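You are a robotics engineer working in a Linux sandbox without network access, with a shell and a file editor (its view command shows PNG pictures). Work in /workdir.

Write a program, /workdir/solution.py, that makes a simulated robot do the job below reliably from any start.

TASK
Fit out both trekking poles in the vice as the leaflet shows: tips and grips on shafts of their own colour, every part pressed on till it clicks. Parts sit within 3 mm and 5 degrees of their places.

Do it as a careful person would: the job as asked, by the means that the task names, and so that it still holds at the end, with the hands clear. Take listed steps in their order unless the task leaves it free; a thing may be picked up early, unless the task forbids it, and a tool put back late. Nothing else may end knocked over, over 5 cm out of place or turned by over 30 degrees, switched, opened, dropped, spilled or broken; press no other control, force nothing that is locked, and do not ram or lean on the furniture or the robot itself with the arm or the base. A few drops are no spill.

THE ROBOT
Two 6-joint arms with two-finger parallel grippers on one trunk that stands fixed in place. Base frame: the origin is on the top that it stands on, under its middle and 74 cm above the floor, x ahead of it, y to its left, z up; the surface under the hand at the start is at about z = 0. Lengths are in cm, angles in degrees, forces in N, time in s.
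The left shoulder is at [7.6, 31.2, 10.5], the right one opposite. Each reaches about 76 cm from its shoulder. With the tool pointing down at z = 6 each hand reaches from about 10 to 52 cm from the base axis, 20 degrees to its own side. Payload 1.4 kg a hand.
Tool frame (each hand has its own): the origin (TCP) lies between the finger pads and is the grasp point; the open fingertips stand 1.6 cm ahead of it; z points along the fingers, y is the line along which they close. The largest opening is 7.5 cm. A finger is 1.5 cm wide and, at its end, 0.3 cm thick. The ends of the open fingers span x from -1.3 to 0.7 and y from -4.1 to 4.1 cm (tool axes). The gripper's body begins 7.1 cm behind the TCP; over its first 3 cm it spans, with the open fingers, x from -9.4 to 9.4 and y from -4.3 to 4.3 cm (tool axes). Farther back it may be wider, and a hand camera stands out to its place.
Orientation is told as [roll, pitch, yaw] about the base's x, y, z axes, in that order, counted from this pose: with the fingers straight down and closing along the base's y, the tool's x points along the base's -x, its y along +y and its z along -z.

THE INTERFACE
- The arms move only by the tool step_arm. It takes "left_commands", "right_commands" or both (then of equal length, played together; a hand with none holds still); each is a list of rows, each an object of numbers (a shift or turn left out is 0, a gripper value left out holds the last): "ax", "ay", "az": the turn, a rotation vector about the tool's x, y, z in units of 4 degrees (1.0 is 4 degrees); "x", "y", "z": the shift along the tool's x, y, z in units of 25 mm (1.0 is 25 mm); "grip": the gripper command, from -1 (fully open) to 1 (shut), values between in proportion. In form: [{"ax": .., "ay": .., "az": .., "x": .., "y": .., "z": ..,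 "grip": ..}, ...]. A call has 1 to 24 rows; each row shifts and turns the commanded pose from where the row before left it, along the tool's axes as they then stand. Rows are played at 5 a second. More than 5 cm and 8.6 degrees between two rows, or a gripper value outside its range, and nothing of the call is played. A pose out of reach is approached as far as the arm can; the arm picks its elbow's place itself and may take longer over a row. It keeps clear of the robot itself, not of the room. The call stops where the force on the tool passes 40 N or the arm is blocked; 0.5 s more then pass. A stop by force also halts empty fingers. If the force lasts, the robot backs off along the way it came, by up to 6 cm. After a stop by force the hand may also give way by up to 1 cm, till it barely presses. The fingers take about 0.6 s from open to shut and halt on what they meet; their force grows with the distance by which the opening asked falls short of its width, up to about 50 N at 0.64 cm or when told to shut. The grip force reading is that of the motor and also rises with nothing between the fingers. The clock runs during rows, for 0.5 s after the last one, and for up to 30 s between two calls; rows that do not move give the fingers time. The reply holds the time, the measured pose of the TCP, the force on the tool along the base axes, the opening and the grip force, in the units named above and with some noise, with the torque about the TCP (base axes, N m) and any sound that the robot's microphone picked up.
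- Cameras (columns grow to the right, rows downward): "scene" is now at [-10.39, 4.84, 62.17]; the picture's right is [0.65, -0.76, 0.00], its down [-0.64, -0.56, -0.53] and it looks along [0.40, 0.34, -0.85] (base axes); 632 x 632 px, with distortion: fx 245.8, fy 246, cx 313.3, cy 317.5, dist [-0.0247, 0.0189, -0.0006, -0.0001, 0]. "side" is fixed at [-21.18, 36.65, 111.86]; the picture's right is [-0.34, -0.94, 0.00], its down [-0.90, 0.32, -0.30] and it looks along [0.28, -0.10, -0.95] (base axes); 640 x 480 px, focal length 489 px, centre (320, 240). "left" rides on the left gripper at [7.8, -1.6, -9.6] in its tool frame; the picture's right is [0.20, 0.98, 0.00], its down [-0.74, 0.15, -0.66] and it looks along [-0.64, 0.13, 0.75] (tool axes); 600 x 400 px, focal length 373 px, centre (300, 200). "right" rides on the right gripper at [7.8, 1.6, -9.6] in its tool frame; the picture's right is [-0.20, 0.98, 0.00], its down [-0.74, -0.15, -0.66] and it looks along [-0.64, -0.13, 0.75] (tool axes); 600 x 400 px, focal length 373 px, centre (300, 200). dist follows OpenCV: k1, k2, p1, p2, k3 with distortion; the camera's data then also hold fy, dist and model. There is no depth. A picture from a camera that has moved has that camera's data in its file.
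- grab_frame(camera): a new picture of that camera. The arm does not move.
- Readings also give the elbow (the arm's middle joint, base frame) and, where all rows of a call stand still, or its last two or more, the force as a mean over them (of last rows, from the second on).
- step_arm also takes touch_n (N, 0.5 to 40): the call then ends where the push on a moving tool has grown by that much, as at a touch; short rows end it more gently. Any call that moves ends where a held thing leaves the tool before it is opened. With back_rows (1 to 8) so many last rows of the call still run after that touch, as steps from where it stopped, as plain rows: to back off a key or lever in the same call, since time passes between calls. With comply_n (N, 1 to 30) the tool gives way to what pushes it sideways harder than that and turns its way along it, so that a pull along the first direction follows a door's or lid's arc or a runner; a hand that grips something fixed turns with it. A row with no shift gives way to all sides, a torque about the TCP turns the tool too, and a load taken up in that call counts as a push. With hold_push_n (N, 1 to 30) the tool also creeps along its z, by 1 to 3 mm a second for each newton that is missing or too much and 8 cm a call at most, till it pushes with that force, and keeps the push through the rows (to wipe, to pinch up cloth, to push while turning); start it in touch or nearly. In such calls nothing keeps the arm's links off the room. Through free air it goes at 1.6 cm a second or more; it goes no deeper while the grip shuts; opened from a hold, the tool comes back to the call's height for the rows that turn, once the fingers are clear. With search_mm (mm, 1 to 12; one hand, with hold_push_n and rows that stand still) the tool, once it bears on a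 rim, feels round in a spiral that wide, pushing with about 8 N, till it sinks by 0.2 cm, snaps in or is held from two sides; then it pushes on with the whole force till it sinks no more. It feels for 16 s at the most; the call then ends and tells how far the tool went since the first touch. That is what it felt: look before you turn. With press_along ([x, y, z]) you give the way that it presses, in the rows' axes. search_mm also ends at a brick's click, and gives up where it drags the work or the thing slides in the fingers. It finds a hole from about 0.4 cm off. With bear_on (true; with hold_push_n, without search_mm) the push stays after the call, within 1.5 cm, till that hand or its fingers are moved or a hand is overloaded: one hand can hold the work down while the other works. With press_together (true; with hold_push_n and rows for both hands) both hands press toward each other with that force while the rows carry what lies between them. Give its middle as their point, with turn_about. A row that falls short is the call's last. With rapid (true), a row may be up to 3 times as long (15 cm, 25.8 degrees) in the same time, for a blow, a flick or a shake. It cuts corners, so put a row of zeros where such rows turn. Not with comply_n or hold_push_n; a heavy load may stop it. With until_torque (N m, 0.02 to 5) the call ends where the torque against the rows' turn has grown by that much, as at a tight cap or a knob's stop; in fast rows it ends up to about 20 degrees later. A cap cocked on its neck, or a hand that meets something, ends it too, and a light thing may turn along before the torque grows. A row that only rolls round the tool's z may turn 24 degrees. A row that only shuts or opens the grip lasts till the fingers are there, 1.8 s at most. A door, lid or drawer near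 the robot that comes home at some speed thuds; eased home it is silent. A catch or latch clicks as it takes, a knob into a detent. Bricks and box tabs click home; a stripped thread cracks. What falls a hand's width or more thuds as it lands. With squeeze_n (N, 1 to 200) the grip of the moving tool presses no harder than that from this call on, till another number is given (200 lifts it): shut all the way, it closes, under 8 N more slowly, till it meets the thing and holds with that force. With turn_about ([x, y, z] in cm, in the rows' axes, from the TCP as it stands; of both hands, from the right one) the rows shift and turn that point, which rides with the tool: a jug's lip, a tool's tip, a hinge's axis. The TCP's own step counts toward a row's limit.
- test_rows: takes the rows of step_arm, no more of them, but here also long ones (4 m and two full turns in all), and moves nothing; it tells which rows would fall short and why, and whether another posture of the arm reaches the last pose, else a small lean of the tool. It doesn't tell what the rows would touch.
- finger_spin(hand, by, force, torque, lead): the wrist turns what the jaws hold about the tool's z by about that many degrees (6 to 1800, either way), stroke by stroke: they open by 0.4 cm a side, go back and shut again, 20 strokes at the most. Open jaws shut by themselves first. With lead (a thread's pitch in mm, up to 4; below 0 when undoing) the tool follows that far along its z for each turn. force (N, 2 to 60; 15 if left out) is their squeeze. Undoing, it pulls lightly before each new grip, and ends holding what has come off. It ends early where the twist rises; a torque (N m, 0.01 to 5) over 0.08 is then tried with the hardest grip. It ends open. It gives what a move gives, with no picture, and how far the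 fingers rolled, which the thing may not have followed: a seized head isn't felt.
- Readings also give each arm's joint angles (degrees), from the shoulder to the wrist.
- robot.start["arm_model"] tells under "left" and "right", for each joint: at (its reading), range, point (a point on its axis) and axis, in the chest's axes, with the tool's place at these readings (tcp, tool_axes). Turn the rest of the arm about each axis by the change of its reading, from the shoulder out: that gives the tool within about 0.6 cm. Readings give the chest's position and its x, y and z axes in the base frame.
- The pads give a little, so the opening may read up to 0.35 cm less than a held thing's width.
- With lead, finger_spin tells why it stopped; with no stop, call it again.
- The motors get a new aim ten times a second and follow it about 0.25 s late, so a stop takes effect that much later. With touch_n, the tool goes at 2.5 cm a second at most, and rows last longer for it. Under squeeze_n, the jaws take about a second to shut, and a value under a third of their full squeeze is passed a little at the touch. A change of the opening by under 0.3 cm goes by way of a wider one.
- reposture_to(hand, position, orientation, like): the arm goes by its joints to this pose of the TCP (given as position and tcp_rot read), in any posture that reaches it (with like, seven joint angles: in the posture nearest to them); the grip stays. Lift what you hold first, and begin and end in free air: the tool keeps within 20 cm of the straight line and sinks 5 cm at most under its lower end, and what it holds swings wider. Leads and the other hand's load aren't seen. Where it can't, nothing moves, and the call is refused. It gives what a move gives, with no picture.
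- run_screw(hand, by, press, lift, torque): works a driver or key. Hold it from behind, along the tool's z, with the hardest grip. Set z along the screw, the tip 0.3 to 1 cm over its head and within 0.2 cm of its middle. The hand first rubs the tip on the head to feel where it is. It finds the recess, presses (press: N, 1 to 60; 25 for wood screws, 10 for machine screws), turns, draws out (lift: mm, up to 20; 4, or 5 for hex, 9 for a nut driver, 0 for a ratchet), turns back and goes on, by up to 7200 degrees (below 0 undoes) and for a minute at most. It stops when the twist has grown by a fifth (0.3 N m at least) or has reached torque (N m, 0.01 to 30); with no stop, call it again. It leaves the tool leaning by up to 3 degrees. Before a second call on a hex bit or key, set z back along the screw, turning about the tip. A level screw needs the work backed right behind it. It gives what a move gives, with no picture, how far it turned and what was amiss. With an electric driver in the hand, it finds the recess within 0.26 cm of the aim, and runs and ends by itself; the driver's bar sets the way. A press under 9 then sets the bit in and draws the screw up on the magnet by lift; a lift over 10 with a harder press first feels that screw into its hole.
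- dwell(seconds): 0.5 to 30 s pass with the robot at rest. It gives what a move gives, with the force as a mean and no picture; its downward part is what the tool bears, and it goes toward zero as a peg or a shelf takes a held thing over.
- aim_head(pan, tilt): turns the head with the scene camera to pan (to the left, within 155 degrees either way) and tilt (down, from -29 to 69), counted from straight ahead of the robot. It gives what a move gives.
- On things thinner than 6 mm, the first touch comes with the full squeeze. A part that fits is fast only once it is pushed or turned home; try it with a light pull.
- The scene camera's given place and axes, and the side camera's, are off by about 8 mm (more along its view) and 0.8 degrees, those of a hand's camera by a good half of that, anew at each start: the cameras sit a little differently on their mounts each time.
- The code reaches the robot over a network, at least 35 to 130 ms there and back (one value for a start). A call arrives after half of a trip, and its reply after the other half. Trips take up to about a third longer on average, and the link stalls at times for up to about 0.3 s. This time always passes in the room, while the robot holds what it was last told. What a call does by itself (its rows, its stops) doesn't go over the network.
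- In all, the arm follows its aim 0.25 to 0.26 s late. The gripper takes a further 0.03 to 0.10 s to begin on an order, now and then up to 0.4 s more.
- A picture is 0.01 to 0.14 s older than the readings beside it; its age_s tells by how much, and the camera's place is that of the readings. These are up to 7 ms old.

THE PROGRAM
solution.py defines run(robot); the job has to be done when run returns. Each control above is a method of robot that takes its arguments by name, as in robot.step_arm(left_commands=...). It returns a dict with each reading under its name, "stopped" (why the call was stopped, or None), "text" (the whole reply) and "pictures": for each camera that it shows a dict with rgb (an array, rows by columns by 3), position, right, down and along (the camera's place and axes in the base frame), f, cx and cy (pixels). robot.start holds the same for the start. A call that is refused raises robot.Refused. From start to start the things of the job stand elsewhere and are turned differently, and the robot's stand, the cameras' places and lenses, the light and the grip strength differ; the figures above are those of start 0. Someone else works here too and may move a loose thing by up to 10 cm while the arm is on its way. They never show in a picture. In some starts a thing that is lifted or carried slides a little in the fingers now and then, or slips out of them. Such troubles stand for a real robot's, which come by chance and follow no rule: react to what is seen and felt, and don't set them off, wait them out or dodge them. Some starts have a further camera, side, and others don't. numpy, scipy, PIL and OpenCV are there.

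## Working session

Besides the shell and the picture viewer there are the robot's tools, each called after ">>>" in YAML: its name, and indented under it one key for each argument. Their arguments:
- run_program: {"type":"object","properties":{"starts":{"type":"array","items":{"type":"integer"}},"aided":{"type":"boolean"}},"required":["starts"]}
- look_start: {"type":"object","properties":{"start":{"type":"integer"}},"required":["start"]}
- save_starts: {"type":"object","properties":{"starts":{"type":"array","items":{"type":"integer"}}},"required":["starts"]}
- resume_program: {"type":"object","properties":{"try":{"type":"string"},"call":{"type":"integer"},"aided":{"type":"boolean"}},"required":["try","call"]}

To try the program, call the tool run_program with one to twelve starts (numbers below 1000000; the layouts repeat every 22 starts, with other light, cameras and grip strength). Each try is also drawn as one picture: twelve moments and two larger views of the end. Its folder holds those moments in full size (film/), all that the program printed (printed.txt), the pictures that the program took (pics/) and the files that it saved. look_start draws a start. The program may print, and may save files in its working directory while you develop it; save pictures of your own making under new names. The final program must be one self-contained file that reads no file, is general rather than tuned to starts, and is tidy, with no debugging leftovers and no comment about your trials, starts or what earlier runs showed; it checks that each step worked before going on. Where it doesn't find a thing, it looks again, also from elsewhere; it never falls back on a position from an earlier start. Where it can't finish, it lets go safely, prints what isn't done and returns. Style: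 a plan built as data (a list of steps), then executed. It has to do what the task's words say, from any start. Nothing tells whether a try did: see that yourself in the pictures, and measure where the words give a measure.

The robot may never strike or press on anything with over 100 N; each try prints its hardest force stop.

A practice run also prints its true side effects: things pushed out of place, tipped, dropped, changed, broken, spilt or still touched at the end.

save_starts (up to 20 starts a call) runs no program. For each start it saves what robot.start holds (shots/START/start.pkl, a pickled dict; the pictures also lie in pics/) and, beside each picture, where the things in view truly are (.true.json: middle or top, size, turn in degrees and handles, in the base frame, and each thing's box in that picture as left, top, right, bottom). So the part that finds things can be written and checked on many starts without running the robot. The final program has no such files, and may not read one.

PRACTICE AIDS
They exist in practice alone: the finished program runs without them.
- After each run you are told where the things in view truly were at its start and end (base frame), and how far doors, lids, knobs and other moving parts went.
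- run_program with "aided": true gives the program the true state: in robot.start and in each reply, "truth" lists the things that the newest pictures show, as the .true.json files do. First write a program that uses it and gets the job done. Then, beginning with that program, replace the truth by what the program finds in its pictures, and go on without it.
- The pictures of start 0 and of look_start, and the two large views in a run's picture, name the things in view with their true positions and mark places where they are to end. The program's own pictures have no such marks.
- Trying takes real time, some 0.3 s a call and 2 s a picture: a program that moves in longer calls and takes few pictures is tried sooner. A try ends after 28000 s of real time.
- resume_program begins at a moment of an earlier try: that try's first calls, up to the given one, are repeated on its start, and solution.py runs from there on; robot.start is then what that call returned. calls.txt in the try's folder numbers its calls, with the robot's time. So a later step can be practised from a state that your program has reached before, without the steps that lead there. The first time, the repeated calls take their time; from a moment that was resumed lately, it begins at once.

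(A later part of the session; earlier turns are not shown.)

```bash
cd /workdir && cat src/p4_pictures.py src/p5_belief.py
```

```text
# ---------------------------------------------------------------- pictures

TONE = np.array([[0.3, 0.3, 0.3], [0.71, 0.0, -0.71], [0.41, -0.82, 0.41]], np.float32)
# How bright these may be together, in light and shade: a round part, what lies behind it, and a board under it.
LIGHTS = np.array([[1.0, 0.4, 1.15, 1.15], [1.0, 0.8, 0.5, 0.5], [1.0, 0.8, 0.5, 0.22]])


def tone(rgb):
    """Log brightness and two log colour ratios; differences of these do not depend on the light."""
    return np.log(np.asarray(rgb, np.float32) + 14) @ TONE.T


def sample(image, uv):
    where = (uv - 0.5).astype(np.float32).reshape(len(uv), -1, 2)
    return cv2.remap(image, where, None, cv2.INTER_LINEAR, borderMode=cv2.BORDER_REPLICATE).reshape(*uv.shape[:-1], -1)


def likeness(step, wants):
    """1 where a step of tone is one of those wanted, 0 where there is none or another."""
    best, whole = 0, (step * step).sum(-1)
    for want in np.moveaxis(np.float32(wants), -2, 0):
        size = np.maximum((want * want).sum(-1), 0.03)
        gain = (step * want).sum(-1) / size
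        across = np.maximum(whole - gain * gain * size, 0) / (size * np.maximum(gain, 0.6) ** 2 + 0.02)
        best = np.maximum(best, np.clip(gain / 0.6, 0, 1) * np.clip(1 - 1.6 * across, 0, 1))
    return best


def keep(table, rows):
    return {key: column[rows] for key, column in table.items()}


def cast(solids, eye, rays):
    """What rays meet among solids [(shape, pose)] and the table: distance, index, paint and shaded colour.

    They pass through what is right at the eye, which is the camera's own housing.
    """
    depth = np.where(rays[:, 2] < -1e-3, -eye[2] / np.minimum(rays[:, 2], -1e-3), 1e4)
    who, paint, rise = np.full(len(rays), -1), np.zeros(len(rays), int), np.ones(len(rays))
    for index, (shape, T) in enumerate(solids):
        to = moved(T, shape.middle) - eye
        near = np.flatnonzero(to @ to - (rays @ to) ** 2 < shape.bound ** 2)
        if len(near):
            t, paints, normals = shape.hit(moved(inverse(T), eye), rays[near] @ T[:3, :3])
            first = (t < depth[near]) & (t > 3)
            near = near[first]
            depth[near], who[near], paint[near], rise[near] = t[first], index, paints[first], normals[first] @ T[2, :3]
    return depth, who, paint, RGB[paint] * (0.75 + 0.25 * rise[:, None])


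class Picture:
    """A picture with its lens. Poses of cameras have x to the right, y down and z along the view."""

    def __init__(self, reply, name):
        shot, self.camera = reply['pictures'][name], f'{name} camera'
        self.rgb = cv2.GaussianBlur(shot['rgb'].astype(np.float32), (0, 0), 0.6)
        self.tones, self.blurred = tone(self.rgb), {}
        self.size = np.array(self.rgb.shape[1::-1])
        self.focal, self.centre = np.array([shot['f'], shot.get('fy', shot['f'])]), np.array([shot['cx'], shot['cy']])
        self.distortion = shot.get('dist', np.zeros(5))
        self.given = shift(*shot['position'])
        u, _, vt = np.linalg.svd(np.c_[shot['right'], shot['down'], shot['along']])
        self.given[:3, :3] = u @ vt

    def project(self, camera, points):
        """The pixels of points; those behind the camera fall far outside."""
        X = moved(inverse(camera), points)
        x, y = np.moveaxis(X[..., :2] / np.maximum(X[..., 2:], 1e-3), -1, 0)
        k1, k2, p1, p2, k3 = self.distortion
        r2 = np.minimum(x * x + y * y, 4)
        gain = 1 + r2 * (k1 + r2 * (k2 + r2 * k3))
        x, y = x * gain + 2 * p1 * x * y + p2 * (r2 + 2 * x * x), y * gain + p1 * (r2 + 2 * y * y) + 2 * p2 * x * y
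        return np.stack([x, y], -1) * self.focal + self.centre

    def shows(self, uv, border=3):
        return ((uv > border) & (uv < self.size - border)).all(-1)

    def rays(self, camera, uv):
        return unit(np.c_[(uv - self.centre) / self.focal, np.ones(len(uv))]) @ camera[:3, :3].T

    def covered(self, camera, solids):
        """A mask of the pixels that show any of some solids."""
        who = cast(solids, camera[:3, 3], self.rays(camera, grid(*(np.arange(2, n, 4) for n in self.size))))[1]
        return cv2.resize(np.uint8(who >= 0).reshape(self.size // 4).T, tuple(self.size)) > 0

    def flow(self, camera, points):
        """How the pixels of points move as these shift and turn about the camera."""
        X = moved(inverse(camera), points)
        J = np.zeros((len(points), 2, 3))
        J[:, 0, 0] = J[:, 1, 1] = 1
        J[:, :, 2] = -X[:, :2] / X[:, 2:]
        J = J * (self.focal / X[:, 2:])[..., None] @ camera[:3, :3].T
        return np.concatenate([J, np.cross((points - camera[:3, 3])[:, None], J)], -1)

    def outline(self, camera, solids, wanted, spacing=4.0):
        """The edges of the wanted solids that should show, each with its step of tone in each light."""
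        eye, found = camera[:3, 3], [(np.zeros(0, int), np.zeros((0, 3)), np.zeros((0, 3)))]
        for index in wanted:
            shape, T = solids[index]
            gap = spacing * max(np.linalg.norm(moved(T, shape.middle) - eye), 8) / self.focal[0]
            points, along = shape.edges(moved(inverse(T), eye), gap)
            found.append((np.full(len(points), index), moved(T, points), along @ T[:3, :3].T))
        e = dict(zip(('who', 'point', 'along'), map(np.concatenate, zip(*found))))
        e['uv'] = self.project(camera, e['point'])
        e = keep(e, self.shows(e['uv']))
        e['normal'] = unit(self.project(camera, e['point'] + 0.01 * e['along']) - e['uv'])[:, ::-1] * [1, -1]
        distance = np.linalg.norm(e['point'] - eye, axis=1)
        seen = (cast(solids, eye, unit(e['point'] - eye))[0] > distance - 0.25) & (distance > 8)
        own, tones, paints = np.zeros(len(seen), bool), [], []
        for side in (-1.3, 1.3):
            depth, who, paint, colour = cast(solids, eye, self.rays(camera, e['uv'] + side * e['normal']))
            mine = who == e['who']
            own |= mine
            seen &= (depth > distance - np.where(mine, 1.2, 0.3)) | (who < 0)
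            seen &= mine | (paint != PAINT['robot'])
            tones.append(tone(colour[:, None] * LIGHTS[np.where(mine, 0, 1 + (paint == PAINT['board'])), :, None]))
            paints.append(paint)
        e['want'] = tones[1] - tones[0]
        flat = np.array([isinstance(solids[index][0], Block) for index in e['who']], bool)
        e['want'][flat] = e['want'][flat, :1]
        return keep(e, seen & own & (paints[0] != paints[1]) & (np.linalg.norm(e['want'][:, 0], axis=1) > 0.16))

    def shading(self, camera, solids, index):
        """How well light and dark within the outline of a solid go with its form, from -1 to 1."""
        (shape, T), eye = solids[index], camera[:3, 3]
        uv = self.project(camera, moved(T, shape.cloud))
        uv = grid(*(np.linspace(low, high, 32) for low, high in zip(uv.min(0), uv.max(0))))
        rays = self.rays(camera, uv)
        inside = np.uint8((cast(solids, eye, rays)[1] == index) & self.shows(uv)).reshape(32, 32)
        inside = np.flatnonzero(cv2.erode(inside, np.ones((5, 5), np.uint8), borderValue=0))
        if len(inside) < 40:
            return 0
        _, paint, normal = shape.hit(moved(inverse(T), eye), rays[inside] @ T[:3, :3])
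        wanted = tone(RGB[paint])[:, 0] + (normal @ T[:3, :3].T * (0.25 * UP - 0.2 * rays[inside])).sum(1)
        seen = sample(self.tones, uv[inside, None])[:, 0, 0]
        return unit(wanted - wanted.mean()) @ unit(seen - seen.mean())

    def agreement(self, edges, uv, blur):
        """How well the edges would match, were they at uv (candidates by edges by 2)."""
        if blur not in self.blurred:
            self.blurred[blur] = cv2.GaussianBlur(self.tones, (0, 0), blur)
        image, off = self.blurred[blur], edges['normal'] * (1.3 * blur + 0.7)
        return likeness(sample(image, uv + off) - sample(image, uv - off), 0.8 * edges['want']).mean(1)

    def locate(self, edges, reach):
        """The offset of each edge along its normal, and how well it matches there."""
        s = np.arange(-2 * reach - 8, 2 * reach + 9) / 2
        at = edges['uv'][:, None] + s[:, None] * edges['normal'][:, None]
        aside = 0.8 * edges['normal'][:, None, ::-1] * [1, -1]
        rgb = (sample(self.rgb, at + aside) + sample(self.rgb, at - aside)) / 2
        tones, step, s = tone(rgb), rgb[:, 8:] - rgb[:, :-8], s[4:-4]
        slope = ((rgb[:, 5:-3] - rgb[:, 3:-5]) * unit(step)).sum(-1)
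        crisp = np.clip(slope / (0.22 * np.linalg.norm(step, axis=-1) + 1), 0, 1)
        match = crisp * likeness(tones[:, 8:] - tones[:, :-8], edges['want'][:, None]) * (np.abs(s) <= reach + 0.5)
        match[:, 1:-1] *= (slope[:, 1:-1] >= slope[:, :-2]) & (slope[:, 1:-1] > slope[:, 2:])
        rows, best = np.arange(len(match)), (match * np.exp(-0.5 * (s / reach) ** 2)).argmax(1).clip(1, len(s) - 2)
        a, b, c = (slope[rows, best + k] for k in (-1, 0, 1))
        return s[best] + np.clip((a - c) / np.minimum(a - 2 * b + c, -1e-6), -1, 1) / 4, match[rows, best]


# ---------------------------------------------------------------- finding things from afar, by their colours

SHADES = {'table': (0, 0, 0), 'board': (-0.62, 0.18, 0.05), 'vice': (-0.5, -0.35, 0.04), 'red': (-0.66, 0.6, 0.44),
          'blue': (-0.58, -0.92, 0.04), 'paper': (0.2, -0.19, 0.03), 'dark': (-1.15, -0.27, 0.05)}
CELL = 0.5


def shade_maps(tones, table):
    """For each shade a map of where it shows. The shades count from the table's tone, the mode of `table`."""
    wood = table[(table[:, 1] > 0.12) & (table[:, 2] < 0)]
    mode = np.median(wood if len(wood) > 20 else table, 0)
    for _ in range(4):
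        near = table[np.linalg.norm((table - mode) * [0.5, 1, 1], axis=1) < 0.09]
        mode = near.mean(0) if len(near) else mode
    weights = np.float32([0.45, 1, 1])
    off = np.stack([(((tones - mode - np.float32(shade)) * weights) ** 2).sum(-1) for shade in SHADES.values()])
    nearest = off.argmin(0)
    return {name: np.float32((nearest == i) & (off[i] < (0.45 if name in COLOURS else 0.17) ** 2))
            for i, name in enumerate(SHADES)}


def stencil(frame, kinds):
    """How a frame with these kinds of parts looks from afar: [(shade, height, points on that level, weight)]."""
    if frame == 'vice':
        along = np.arange(-16, 17, 2)
        return [('vice', 3, grid((-1.8, 1.8), along), 1.5), ('table', 0, grid((7,), along), 0.5),
                ('red', 3.6, grid((0,), (13.5, 4.5)), 0.5), ('blue', 3.6, grid((0,), (-13.5, -4.5)), 0.5)]
    if frame == 'leaflet':
        across, face = np.arange(-20, 21, 2.5), lambda z, ys: grid((-9.6 + 0.55 * z,), ys)
        return ([('paper', z, face(z, across), 0.4) for z in (1, 4, 8, 13, 19, 25)]
                + [(shade, z, face(z, (-y, y)), 0.3) for z in (1, 4, 8)
                   for shade, y in (('paper', 20.2), ('table', 22.2))]
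                + [('table', 0, grid((-11,), across), 1.0)])
    rim = np.r_[grid((-8.7, 8.7), np.arange(-5.7, 6, 1.9)), grid(np.arange(-7, 8, 2), (-5.7, 5.7))]
    marks = {'tip': [(frame, 2.5)], 'basket': [('dark', 2)], 'foot': [], 'cap': [('dark', 2)],
             'grip': [(frame, z) for z in (3, 6, 9, 12)]}
    return ([('board', 1, rim, 2.0), ('board', 1, grid((-4.5, 1.5), (-4, 0, 4)), 0.5),
             ('table', 0.5, rim * (1.22, 1.32), 1.5)]
            + [(shade, z, peg_place(frame, kind)[None, :2, 3], 0.25) for kind in kinds for shade, z in marks[kind]])


def find(picture, camera, layers, area, yaws, screens):
    """Where in the area (x0, x1, y0, y1) a stencil fits best: x, y, yaw and a score from 0 to 1.

    What is hidden by the screens, a list of solids, speaks neither for a place nor against it.
    """
    pad = math.ceil(max(np.hypot(*points.T).max() for _, _, points, _ in layers) / CELL) + 1
    xs, ys = (np.arange(round(a / CELL) - pad, round(b / CELL) + pad) * CELL for a, b in (area[:2], area[2:]))
    top = picture.project(camera, grid(np.arange(0, 36, 1.5), np.arange(-70, 70, 1.5), (0,)))
    top = top[picture.shows(top)]
    if len(top) < 20:
        return 0, 0, 0, 0
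    shades = shade_maps(picture.tones, sample(picture.tones, top[:, None])[:, 0])
    hidden, levels = picture.covered(camera, screens), []
    for shade, z, _, _ in layers:
        uv = np.float32(picture.project(camera, plane(xs, ys, z)).clip(-9, 999) - 0.5)
        shown = np.where(hidden, np.float32(0.55), shades[shade])
        levels.append(cv2.GaussianBlur(cv2.remap(shown, uv, None, cv2.INTER_LINEAR, borderValue=0.3), (0, 0), 0.9))
    n, m, best = len(xs) - 2 * pad, len(ys) - 2 * pad, (-np.inf,)
    for yaw in yaws:
        score = 0
        for level, (_, _, points, weight) in zip(levels, layers):
            cells = np.rint(points @ turn('z', yaw)[:2, :2].T / CELL).astype(int) + pad
            score = score + weight * np.log(0.2 + 0.8 * sum(level[i:i + n, j:j + m] for i, j in cells) / len(cells))
        i, j = np.unravel_index(score.argmax(), score.shape)
        best = max(best, (score[i, j], xs[i + pad], ys[j + pad], yaw))
    return (*best[1:], math.exp(best[0] / sum(layer[3] for layer in layers)))


# ---------------------------------------------------------------- what is known, and how well

SIDES = ('left', 'right')


class Belief:
    """A Kalman filter over the errors of both arms and the poses of the frames that carry things.

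    The frames 'left' and 'right' are the tools; 'part' carries the part in work.
    """

    SLOTS = {name: slice(6 * i, 6 * i + 6)
             for i, name in enumerate((*SIDES, 'left camera', 'right camera', 'vice', *COLOURS, 'leaflet', 'part'))}
    ERRORS = {'left': slice(54, 68), 'right': slice(68, 82)}
    # A tool strays this much from its arm's model, and strays anew as the joints travel.
    STRAY = spread(0.06, 0.06, 0.06, 0.2, 0.2, 0.2)

    def __init__(self):
        self.things, self.random, self.clicked = bench(), np.random.default_rng(0), False
        self.x, self.P, self.rests, self.arms = np.zeros(82), np.zeros((82, 82)), {}, {}

    def add_arm(self, arm):
        self.arms[arm.side], slot = arm, self.ERRORS[arm.side]
        mean = np.array([0, 0.4, 0, 2, 0, 0, 0.05, 0.05, 0.7, 0, -1, 0, 0, 0])
        deviations = np.array([0.4, 0.6, 0.6, 2.3, 1.4, 2.8, 0.1, 0.1, 0.6, 0.5, 0.6, 0.7, 0.7, 0.5])
        # The readings are trimmed to be about right at the arm's home, which ties the shift to the other errors.
        home = lambda errors: arm.linkage.bent(Linkage.HOME, errors)[:3, 3]
        tie = np.eye(14)
        tie[11:, :11] = np.transpose([home(np.zeros(14)) - home(step) for step in np.eye(14)[:11]])
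        self.x[slot], self.P[slot, slot] = tie @ mean, tie @ np.diag(deviations ** 2) @ tie.T
        self.loosen(arm.side, self.STRAY)
        self.attach(f'{arm.side} camera', arm.side, arm.mount, spread(0.45, 0.35, 0.5, 0.4, 0.4, 0.4))

    def loosen(self, frame, deviations):
        slot = self.SLOTS[frame]
        self.P[slot, slot] += np.diag(np.square(deviations))

    def attach(self, frame, parent, rest, deviations):
        """Start a frame afresh, at a pose in its parent."""
        slot = self.SLOTS[frame]
        self.rests[frame] = parent, rest
        self.x[slot] = self.P[slot] = self.P[:, slot] = 0
        self.loosen(frame, deviations)

    def forget_stray(self, side, travel):
        """Allow for the joints of an arm having travelled so many degrees."""
        slot, kept = self.SLOTS[side], 0.95 * math.exp(-travel / 25)
        self.x[slot] *= kept
        self.P[slot] *= kept
        self.P[:, slot] *= kept
        self.loosen(side, self.STRAY * math.sqrt(1 - kept ** 2))

    def tool(self, side, q, x):
        """The true pose of a tool when the joints read q."""
        return nudge(self.arms[side].linkage.bent(q, x[self.ERRORS[side]]), x[self.SLOTS[side]])

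    def links(self, side, q):
        """The true poses of an arm's links when its joints read q."""
        linkage, tool = self.arms[side].linkage, self.tool(side, q, self.x)
        column, upper, fore, wrist, _ = linkage.links(linkage.joints(tool))
        return {'base': shift(), 'column': column, 'upper': upper, 'fore': fore, 'wrist': wrist, 'tool': tool}

    def place(self, frame, x):
        """The pose of a frame in its parent."""
        return nudge(self.rests[frame][1], x[self.SLOTS[frame]])

    def pose(self, name, x=None):
        """The true pose of a thing or a frame."""
        x = self.x if x is None else x
        if name in self.things:
            return self.pose(self.things[name].frame, x) @ self.things[name].at
        if name in self.rests:
            return self.pose(self.rests[name][0], x) @ self.place(name, x)
        return self.tool(name, self.arms[name].q, x) if name in SIDES else shift()

    def joints_for(self, side, tool):
        """What the joints read when the tool is truly there; None if it cannot get there."""
        linkage, errors = self.arms[side].linkage, self.x[self.ERRORS[side]]
        true = linkage.joints(inverse(linkage.stand(errors)) @ nudge(tool, -self.x[self.SLOTS[side]]))
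        q = true - linkage.play(true - linkage.play(true, errors), errors)
        return q if linkage.leeway(q) > 0.5 else None

    def solids(self):
        """All things whose place is known, by name, as (shape, pose)."""
        frames = {name: self.pose(name) for name in ('base', *self.rests)}
        return {name: (thing.shape, frames[thing.frame] @ thing.at)
                for name, thing in self.things.items() if thing.frame in frames}

    def floors(self):
        """What a loose part may lie on, beside the table."""
        return [solid for name, solid in self.solids().items() if name.endswith(('board', 'bar'))]

    def scenery(self):
        """The things and the arms, by name."""
        return self.solids() | {f'{side} {i}': solid for side, arm in self.arms.items()
                                for i, solid in enumerate(arm.solids(arm.q))}

    def in_view(self, picture, name):
        """Whether nearly all of a thing is within the bounds of a picture."""
        points = moved(self.pose(name), self.things[name].shape.cloud)
        return picture.shows(picture.project(self.pose(picture.camera), points)).mean() > 0.7

    def edges(self, picture, frame):
        """The edges that a frame should show, and how their pixels move with it. A tool shows those of its fingers."""
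        solids, camera = self.scenery(), self.pose(picture.camera)
        names = [name for name, thing in self.things.items() if thing.frame == frame]
        names += [f'{frame} {i}' for i in (0, 1, 3, 4) if frame in SIDES]
        e = picture.outline(camera, list(solids.values()), [list(solids).index(name) for name in names])
        e['name'] = np.array(list(solids))[e['who']]
        e['flow'] = picture.flow(camera, e['point'])
        return e

    def sway(self, picture, frame):
        """How a frame shifts and turns about the camera with each number of the state."""
        seen = lambda x: inverse(self.pose(picture.camera, x)) @ self.pose(frame, x)
        camera, back = self.pose(picture.camera), inverse(seen(self.x))
        steps = [camera @ seen(self.x + 1e-4 * step) @ back for step in np.eye(len(self.x))]
        return np.transpose([between(camera, step) for step in steps]) / 1e-4

    def search(self, picture, e, sway, trust):
        """Move the state to where the edges fit best, by sampling what is uncertain about them."""
        values, vectors = np.linalg.eigh(self.P)
        root = vectors * np.sqrt(np.maximum(values, 0)) * trust
        e = keep(e, self.random.permutation(len(e['uv']))[:200])
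        _, sizes, ways = np.linalg.svd(e['flow'].reshape(-1, 6) @ sway @ root, full_matrices=False)
        sizes = sizes[:6] / math.sqrt(len(e['uv']))
        if sizes[0] < 2.5:
            return
        root = root @ ways[:6].T
        pixels = e['flow'].reshape(-1, 6) @ sway @ root
        mean, cov, count = np.zeros(6), np.eye(6), int(np.clip(np.prod(1 + sizes / 4) * 12, 500, 20000))
        for blur in (5, 4, 3, 2.5, 1.5):
            tries = self.random.multivariate_normal(mean, cov, count)
            score = picture.agreement(e, e['uv'] + (tries @ pixels.T).reshape(count, -1, 2), blur)
            best = tries[np.argsort(0.004 * (tries ** 2).sum(1) - score)[:30]]
            mean, cov, count = best.mean(0), np.cov(best.T) * 1.6, max(500, count // 4)
        self.x = self.x + root @ best[:10].mean(0)

    def fit(self, picture, frame, least=0.55):
        """Learn from the edges of a frame.

        Returns the share of them that matches, for each thing in plain view; nothing if they do not fit.
        """
        before, sway = self.x, self.sway(picture, frame)
        for stage, reach in enumerate((None, None, 6, 4, 3, 2)):
            e = self.edges(picture, frame)
            if len(e['uv']) < 25:
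                break
            if reach is None:
                self.search(picture, e, sway, 0.3 ** stage)
                continue
            offset, match = picture.locate(e, reach)
            J = np.einsum('ni,nij->nj', e['normal'], e['flow']) @ sway
            weight = match / (1 + (2 * offset / reach) ** 2) ** 2 / 4
            told = J.T @ (J * weight[:, None])
            P = self.P @ np.linalg.inv(np.eye(len(told)) + told @ self.P)
            self.x = before + P @ (J.T @ (weight * offset) + told @ (self.x - before))
        else:
            good = (match > 0.3) & (np.abs(offset) < 1.8)
            if good.mean() >= least:
                self.P = (P + P.T) / 2
                things = {name: good[e['name'] == name] for name in set(e['name'])}
                return {name: edges.mean() for name, edges in things.items() if len(edges) >= 20}
        self.x = before
        return {}

    def settle(self, picture, part, guesses, least=0.55):
        """Place a part by the best of guesses (parent, pose, deviations), likeliest first; returns if one fits."""
        thing = self.things[part]
        states = [(-9, self.x, self.P, self.rests, thing.frame, thing.at)]
        for rank, guess in enumerate(guesses):
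            self.x, self.P, self.rests = (item.copy() for item in states[0][1:4])
            self.attach('part', *guess)
            thing.frame, thing.at = 'part', shift()
            share, solids = self.fit(picture, 'part', least).get(part), self.scenery()
            if share:
                shading = picture.shading(self.pose(picture.camera), list(solids.values()), list(solids).index(part))
                score = share + 0.6 * shading - 0.03 * min(rank, 4)
                states.append((score, self.x, self.P, self.rests, thing.frame, thing.at))
        _, self.x, self.P, self.rests, thing.frame, thing.at = max(states, key=lambda state: state[0])
        return len(states) > 1
```

```bash
cd /workdir && cat src/p5b_stray.py src/p6_arm.py
```

```text
# ---------------------------------------------------------------- finding a part that is not in its place

class Evidence:
    """What a picture tells of a missing part, on a grid just above the table.

    The map is 1 where the part's paint shows and nothing known explains that, -1 where the part cannot be, else 0.
    """

    STEP, LEVEL = 0.25, 1.0
    GRID = plane(np.arange(*TABLE[:2], STEP), np.arange(*TABLE[2:], STEP), LEVEL)
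    # What may look like a paint, in shade, in gloss or in print.
    MIMICS = {'red': ('paper', 'robot'), 'blue': ('paper', 'robot'),
              'black': ('paper', 'robot', 'black', 'grey', 'steel'),
              'grey': ('paper', 'robot', 'black', 'grey', 'steel', 'vice')}

    def __init__(self, belief, picture, shape):
        camera = belief.pose(picture.camera) if picture.camera in belief.rests else picture.given
        self.shape, self.eye, self.solids = shape, camera[:3, 3], list(belief.scenery().values())
        self.floors, self.cells = belief.floors(), moved(belief.pose('vice'), self.GRID)
        self.rays, uv = unit(self.cells - self.eye), picture.project(camera, self.cells)
        seen = picture.shows(uv) & (self.rays[..., 2] < -0.4)
        paints, heights = np.full(seen.shape, -1), np.full(seen.shape, np.inf)
        depth, _, paints[seen], _ = cast(self.solids, self.eye, self.rays[seen])
        heights[seen] = self.eye[2] + depth * self.rays[seen][:, 2]
        # The flanks of the vice lie in shade, as dark as the robot.
        paints[(paints == PAINT['vice']) & (heights < VICE_TOP - 0.05)] = PAINT['robot']
        self.flat, self.map = heights < VICE_TOP + 0.1, np.zeros(seen.shape, np.float32)
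        if (paints == PAINT['table']).sum() < 400:
            return
        tones = sample(picture.tones, uv.clip(-9, 999))
        tones -= np.percentile(tones[paints == PAINT['table']], 50, 0) - tone(RGB[PAINT['table']])
        blur = np.ones((2 * round(0.022 * np.median(depth) / self.STEP) + 1,) * 2, np.uint8)
        near = {paint: cv2.dilate(np.uint8(paints == paint), blur) > 0 for paint in np.unique(paints[seen])}
        known = np.min([np.where(near[paint], self.unlike(tones, paint), 99) for paint in near], 0)
        own = self.unlike(tones, PAINT[shape.coat])
        shows = seen & (own < 3) & (own < known - 1)
        for paint in self.MIMICS[shape.coat]:
            shows &= ~near.get(PAINT[paint], np.zeros_like(seen)) | self.flat & (shape.coat in COLOURS)
        self.map[self.flat & (own > known + 1)], self.map[shows] = -1, 1

    @staticmethod
    def unlike(tones, paint):
        """How far tones are from a paint in any light and shade, in standard deviations."""
        wants = tone(np.outer((0.3, 0.42, 0.6, 0.8, 1.1), RGB[paint]))
        slack = 0.06 + 0.1 * np.linalg.norm(wants[-1, 1:])
        deviations = np.float32([0.15, slack, slack])
        return np.sqrt(np.min([(((tones - want) / deviations) ** 2).sum(-1) for want in wants], 0))

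    def patches(self):
        """Where the paint shows, the largest patch first: its cell, and the spot on which the part would rest there."""
        mask = cv2.morphologyEx(np.uint8(self.map > 0), cv2.MORPH_OPEN, np.ones((2, 2), np.uint8))
        mask = cv2.morphologyEx(mask, cv2.MORPH_CLOSE, np.ones((5, 5), np.uint8))
        _, _, stats, middles = cv2.connectedComponentsWithStats(mask)
        areas, found = stats[1:, cv2.CC_STAT_AREA] * self.STEP ** 2, []
        for index in np.argsort(-areas)[:(areas > 2).sum()][:6]:
            cell = tuple(np.rint(middles[index + 1, ::-1]).astype(int))
            ray = self.rays[cell]
            height = self.eye[2] + cast(self.floors, self.eye, ray[None])[0][0] * ray[2]
            found.append((cell, self.eye + ray * (height + 1 - self.eye[2]) / ray[2] - UP))
        return found

    def poses(self, cell, spot, tilts):
        """The poses near a patch whose silhouettes cover it best, two for each tilt."""
        def window(array, r):
            return array[np.ix_(*(np.arange(c - r, c + r + 1).clip(0, n - 1) for c, n in zip(cell, array.shape)))]

        half, play = round(1.5 * self.shape.bound / self.STEP) + 6, round((self.shape.bound / 2 + 1) / self.STEP)
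        rays, around, found = window(self.rays, half).reshape(-1, 3), window(self.map, half + play), []
        along = np.array([self.cells[1, 0] - self.cells[0, 0], self.cells[0, 1] - self.cells[0, 0]])
        for tilt in tilts:
            scored = []
            for yaw in range(0, 360, 10 if tilt % 180 else 360):
                pose = self.shape.resting(spot, yaw, tilt)
                middle = moved(pose, self.shape.middle)
                pose = shift(*self.rays[cell] * (middle[2] - spot[2] - 1) / self.rays[cell][2] * (1, 1, 0)) @ pose
                outline = np.float32(cast([(self.shape, pose)], self.eye, rays)[1] >= 0).reshape(2 * half + 1, -1)
                _, score, _, best = cv2.minMaxLoc(cv2.matchTemplate(around, outline, cv2.TM_CCORR))
                step = (np.array(best[::-1]) - play) @ along * (self.eye[2] - middle[2]) / (self.eye[2] - self.LEVEL)
                scored.append((score, yaw, shift(*step) @ pose))
            first = max(scored, key=lambda item: item[0])
            others = [item for item in scored if abs(wrapped(item[1] - first[1])) > 90]
            found += [first, *sorted(others, key=lambda item: -item[0])[:1]]
        top = max(item[0] for item in found)
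        return [pose for score, _, pose in sorted(found, key=lambda item: -item[0]) if score > 0.6 * top]


class Search:
    """Where to look for a lost part: at patches of its paint, or else where most is unseen near its last place."""

    def __init__(self, belief, last):
        self.last, self.hints, self.visits, self.views = last, [], [], 0
        self.cells = moved(belief.pose('vice'), Evidence.GRID * (1, 1, 0))
        solids = [*belief.solids().values(), *((arm.body.socket, shift()) for arm in belief.arms.values())]
        points = np.concatenate([moved(T, shape.cloud) for shape, T in solids])
        self.unseen = cKDTree(points[np.abs(points[:, 2] - 5) < 3, :2]).query(self.cells[..., :2])[0] > 1.2
        self.unseen &= (np.abs(moved(inverse(belief.pose('leaflet')), self.cells) - (10, 0, 0)) > (20, 22, 1)).any(-1)

    def note(self, evidence, close):
        """Take the hints from a picture; only a close one rules out what it shows."""
        self.hints += [spot for _, spot in evidence.patches()[:3]]
        self.unseen &= ~(evidence.flat & close & (np.linalg.norm(self.cells - evidence.eye, axis=-1) < 42))

    def next_spot(self):
        """The spot to look at next (None at the end) and how often a hint has led there. Far hints have to wait."""
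        self.views += 1
        if self.views == 1:
            return self.last, 0
        for hint in sorted(self.hints, key=lambda hint: np.linalg.norm(hint - self.last)):
            if count_near(hint, self.visits) < 2 and np.linalg.norm(hint - self.last) < 6 + 5 * self.views:
                self.visits.append(hint)
                return hint, count_near(hint, self.visits)
        room = cv2.erode(np.float32(self.unseen), np.ones((5, 5), np.uint8))
        chance = room / (((self.cells - self.last) ** 2).sum(-1) + 25) ** 1.5
        chance = cv2.GaussianBlur(chance, (0, 0), 4 / Evidence.STEP) * room
        spot = self.cells[np.unravel_index(chance.argmax(), chance.shape)]
        self.unseen &= np.linalg.norm(self.cells - spot, axis=-1) > 3
        return spot if chance.any() else None, 0


def count_near(spot, others):
    return sum(np.linalg.norm((spot - other)[:2]) < 3 for other in others)


# ---------------------------------------------------------------- moving the arm

class Arm:
    """One arm, steered in true poses."""

    def __init__(self, robot, side, belief):
        self.robot, self.side, self.belief, self.reply = robot, side, belief, robot.start
        self.linkage = Linkage(side)
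        self.body = Body(self.linkage.sign)
        self.q, self.opening = self.linkage.joints(self.reading()), self.read('gripper_width')
        self.mount = inverse(self.reading()) @ Picture(robot.start, side).given
        self.resting, self.trail, self.load, self.tuned = self.q, [], None, False
        belief.add_arm(self)

    def read(self, name):
        return self.reply[f'{self.side}_{name}']

    def reading(self):
        roll, pitch, yaw = self.read('tcp_rot')
        return shift(*self.read('position')) @ turn('z', yaw) @ turn('y', pitch) @ turn('x', roll) @ DOWN

    def tool(self):
        return self.belief.pose(self.side)

    def joints_for(self, tool):
        return self.belief.joints_for(self.side, tool)

    def solids(self, q):
        return self.body.solids(self.belief.links(self.side, q), self.opening)

    def facing(self, point):
        return bearing(point - self.linkage.base)

    def reach(self, point):
        return np.linalg.norm((point - self.linkage.base)[..., :2], axis=-1)

    def note(self, reply, reading):
        q = self.linkage.joints(reading)
        self.belief.forget_stray(self.side, np.abs(q - self.q).max())
        self.q, self.opening = q, self.read('gripper_width')
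        heard = str(reply.get('heard'))
        self.belief.clicked = 'snap' in heard or self.belief.clicked and 'pop' not in heard

    def photo(self):
        reply = self.robot.grab_frame(camera=self.side)
        picture = Picture(reply, self.side)
        self.note(reply, picture.given @ inverse(self.mount))
        return picture

    def play(self, rows, **options):
        self.reply = self.robot.step_arm(**{self.side + '_commands': rows}, **options)
        self.note(self.reply, self.reading())
        if self.load and (self.opening < 0.3 or 'left the tool' in str(self.reply['stopped'])):
            self.load = None
            raise Trouble('it has slipped out of the fingers')
        return self.reply['stopped']

    def rows(self, path):
        """The rows that lead through a list of joint angles."""
        poses = [self.linkage.links(q)[-1] for q in path]
        steps = [between(shift(), inverse(a) @ b) / spread(2.5, 2.5, 2.5, 4, 4, 4) for a, b in zip(poses, poses[1:])]
        return [dict(zip(('x', 'y', 'z', 'ax', 'ay', 'az'), map(float, step))) for step in steps]

    def sweep(self, q0, q1, pace):
        """Joint angles evenly from q0 to q1, at most pace cm or twice as many degrees apart."""
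        poses = [self.linkage.links(q)[-1] for q in np.linspace(q0, q1, 7)]
        distance, angle = np.max([apart(a, b) for a, b in zip(poses, poses[1:])], 0) * 6
        return np.linspace(q0, q1, math.ceil(max(distance, angle / 2, 1e-3) / pace) + 1)

    def glide(self, goal, pace=2.4, **options):
        """Move the joints to the goal, starting and ending gently."""
        start = self.q
        count = len(self.sweep(start, goal, pace))
        stops = np.linspace(start, goal, math.ceil(count / 23) + 1)
        for a, b in zip(stops, stops[1:]):
            shares = (1 - np.cos(np.linspace(0, math.pi, math.ceil(count / (len(stops) - 1)) + 2))) / 2
            stopped = self.play(self.rows([a + (b - a) * s for s in shares]), **options)
            if stopped:
                raise Trouble(f'the arm was stopped: {stopped}')

    def line(self, tool, pace):
        """Joint angles along a straight line to a true pose."""
        start = self.tool()
        distance, angle = apart(start, tool)
        shares = np.linspace(0, 1, min(24, math.ceil(max(distance, angle / 2, 1e-3) / pace)) + 1)
        path = [self.joints_for(nudge(start, between(start, tool) * s)) for s in shares[1:]]
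        if any(q is None for q in path):
            raise Trouble('a pose is out of reach')
        return [self.q] + path

    def slide(self, tool, pace=0.8, **options):
        stopped = self.play(self.rows(self.line(tool, pace)), **options)
        if stopped:
            raise Trouble(f'the arm was stopped: {stopped}')

    def feel(self, tool, force):
        """Go straight to a true pose unless the hand meets that force; returns whether it did."""
        return bool(self.play(self.rows(self.line(tool, 0.2)), touch_n=force))

    def open_to(self, width):
        self.play([{'grip': float(np.clip(1 - width / 3.75, -1, 1))}])

    def obstacles(self, but=()):
        """Points on everything that the arm must keep off. While it works, the other arm rests."""
        belief, other = self.belief, self.belief.arms[SIDES[self.side == 'left']]
        solids = [solid for name, solid in belief.solids().items()
                  if name not in but and not (self.load and belief.things[name].frame == 'part')]
        solids += other.solids(other.resting)
        pegs = [moved(belief.pose(colour) @ peg_place(colour, kind), [(0, 0, 1.6)])
                for colour in COLOURS for kind in ('tip', 'grip', 'cap')]
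        walls = moved(belief.pose('vice'), WALLS)
        points = np.concatenate([*(moved(T, shape.cloud) for shape, T in solids), *pegs, walls])
        return points[self.reach(points) < 75]

    def room(self, q, cloud, opening=None):
        """The least gaps from the hand with its load to the table or a cloud of points, from the hand to its
        own arm, from the arm to the cloud, and from the load to the table."""
        body, links, gaps = self.body, self.belief.links(self.side, q), []
        load = [(self.load, self.belief.place('part', self.belief.x))] if self.load else []
        hand = body.finger_solids(shift(), opening or self.opening) + [(block, shift()) for block in body.hand] + load
        for points in (cloud, np.concatenate([moved(links[name], own) for name, own in body.own.items()])):
            near = moved(inverse(links['tool']), points)
            near = near[(np.abs(near + (0, 0, 4)) < (16, 10, 20)).all(1)]
            gaps.append(min(block.gap(moved(inverse(T), near)).min(initial=5) for block, T in hand))
        gaps[0] = min(gaps[0], lowest(links['tool'], body.corners), lowest(links['tool'], body.tips) + 2)
        gaps.append(min(block.gap(moved(inverse(links[name]), cloud)).min() for name, block in body.links.items()))
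        gaps.append(min((lowest(links['tool'] @ T, block.corners) for block, T in load), default=5))
        return np.array(gaps)

    def options(self, candidates, cloud, opening=None, wanted=2.0):
        """Of candidates (cost, true tool poses, choice), those that the arm can follow: (cost, joint angles, choice).

        They come cheapest first; it adds to the cost to be near a joint's end or nearer than wanted to anything.
        """
        queue = [(cost, n, False, poses, choice) for n, (cost, poses, choice) in enumerate(candidates)]
        heapq.heapify(queue)
        while queue:
            cost, n, checked, path, choice = heapq.heappop(queue)
            if checked:
                yield cost, path, choice
                continue
            path = [self.joints_for(T) for T in path]
            leeway = min(map(self.linkage.leeway, path))
            if leeway > 2:
                shares = np.min([self.room(q, cloud, opening)[:3] for q in path], 0) / (wanted, 2.2, 2.2)
                cost += np.maximum(0, 1 - shares) ** 2 @ (40, 15, 30)
                cost += max(0, 6 - leeway) + max(0, 35 - min(q[2] for q in path)) / 4
                if shares.min() > 0.12:
                    heapq.heappush(queue, (cost, n, True, path, choice))

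    def first_allowed(self, options, tries=8):
        """The first of the options that the robot itself does not refuse and to which there is a way, or None."""
        for option in itertools.islice(options, tries):
            if self.allowed(*option[1][:2]) and self.route(self.q, option[1][0]):
                return option
        return None

    def raised(self, q, height, reach=(0, 99)):
        """Joint angles with the tool at least so high and drawn within reach, leaning no more than it must."""
        tool = self.linkage.links(q)[-1]
        out = tool[:2, 3] - self.linkage.base[:2]
        spot = np.r_[self.linkage.base[:2] + unit(out) * np.clip(np.linalg.norm(out), *reach), max(height, tool[2, 3])]
        if np.linalg.norm(spot - tool[:3, 3]) < 0.5:
            return q
        yaw, tilt = bearing(tool[:3, 1]) - 90, math.degrees(math.atan2(-tool[2, 0], -tool[2, 2]))
        twist = wrapped(yaw - bearing(out))
        leans = 0, 3, 6, 10, -5, 15, 20, -10, 25, 30, -20, 40, 50, -30, 60, -45, 75, 90
        for share, lean in itertools.product((1, 0.5, 0), leans):
            lifted = self.linkage.joints(pointing(spot, bearing(out) + share * twist, tilt + lean))
            if self.linkage.leeway(lifted) > 3:
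                return lifted
        return q

    def route(self, start, goal):
        """The stops of the lowest way from start to goal that keeps off everything; None if there is none."""
        cloud, tools = self.obstacles(), [self.linkage.links(q)[-1] for q in (start, goal)]
        rooms = [np.maximum(self.room(q, cloud) - 0.2, 0.1) for q in (start, goal)]
        room_at = functools.cache(lambda *q: self.room(np.array(q), cloud))

        def roomy(q, widening, share):
            """Whether there is a share of the room wanted; near its ends the way may be as tight as these are."""
            tool = self.linkage.links(q)[-1]
            wanted = [(2.5, 2.0, 1.2, 1.5)] + [room + widening * apart(end, tool)[0] for end, room in zip(tools, rooms)]
            return (room_at(*q) >= share * np.min(wanted, 0)).all()

        def clear(stops, demands):
            return all(roomy(q, *demands) for a, b in zip(stops, stops[1:]) for q in self.sweep(a, b, 1.5)[1:-1])

        ways = [[start, goal]]
        for height, reach in itertools.product(range(10, 32, 3), ((13, 99), (15, 18))):
            ups = [[q, self.raised(q, min(height, tool[2, 3] + 7)), self.raised(q, height, reach)]
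                   for q, tool in zip((start, goal), tools)]
            ways.append(ups[0] + ups[1][::-1])
        lessening = (0.3, 1), (0.15, 1), (0.08, 1), (0.08, 0.8), (0.08, 0.6), (0.08, 0.4)
        for demands, stops in itertools.product(lessening, ways):
            if clear(stops, demands):
                for i in range(len(stops) - 2, 0, -1):
                    if clear([stops[i - 1], stops[i + 1]], demands):
                        del stops[i]
                return stops
        return None

    def travel(self, goal):
        stops = goal is not None and self.route(self.q, goal)
        if not stops:
            raise Trouble('there is no clear way')
        self.trail.append(self.q)
        for stop in stops[1:]:
            self.glide(stop)
            self.trail.append(stop)

    def back_out(self):
        """Go back the way the hand came, until there is a clear way to its rest."""
        while self.trail and not self.route(self.q, self.resting):
            self.glide(self.trail.pop())

    def rest(self):
        """Take the hand high up, and as far off to its own side as there is room."""
        cloud = self.obstacles()
        poses = [standing(*self.linkage.base[:2], yaw * self.linkage.sign) @ pointing((19, 0, 22), 0, 15)
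                 for yaw in (55, 40, 25, 10, 0)]
        self.resting = max(map(self.linkage.joints, poses), key=lambda q: min(4, *self.room(q, cloud)[::2]))
        if np.abs(self.q - self.resting).max() > 3:
            self.back_out()
            self.travel(self.resting)

    def allowed(self, *path):
        """Whether the robot would follow these joint angles, coming from high above, with a little to spare."""
        last = self.linkage.links(path[-1])[-1]
        nearer = self.linkage.joints(shift(*unit((self.linkage.base - last[:3, 3]) * (1, 1, 0)) * 0.5) @ last)
        stops = [self.q, self.raised(self.q, 22, (15, 99)), self.raised(path[0], 22, (15, 99)), path[0]]
        way = [q for a, b, n in zip(stops, stops[1:], (4, 9, 4)) for q in np.linspace(a, b, n, endpoint=False)]
        reply = self.robot.test_rows(**{self.side + '_commands': self.rows([*way, *path, nearer])})
        return 'short' not in reply['text']
```

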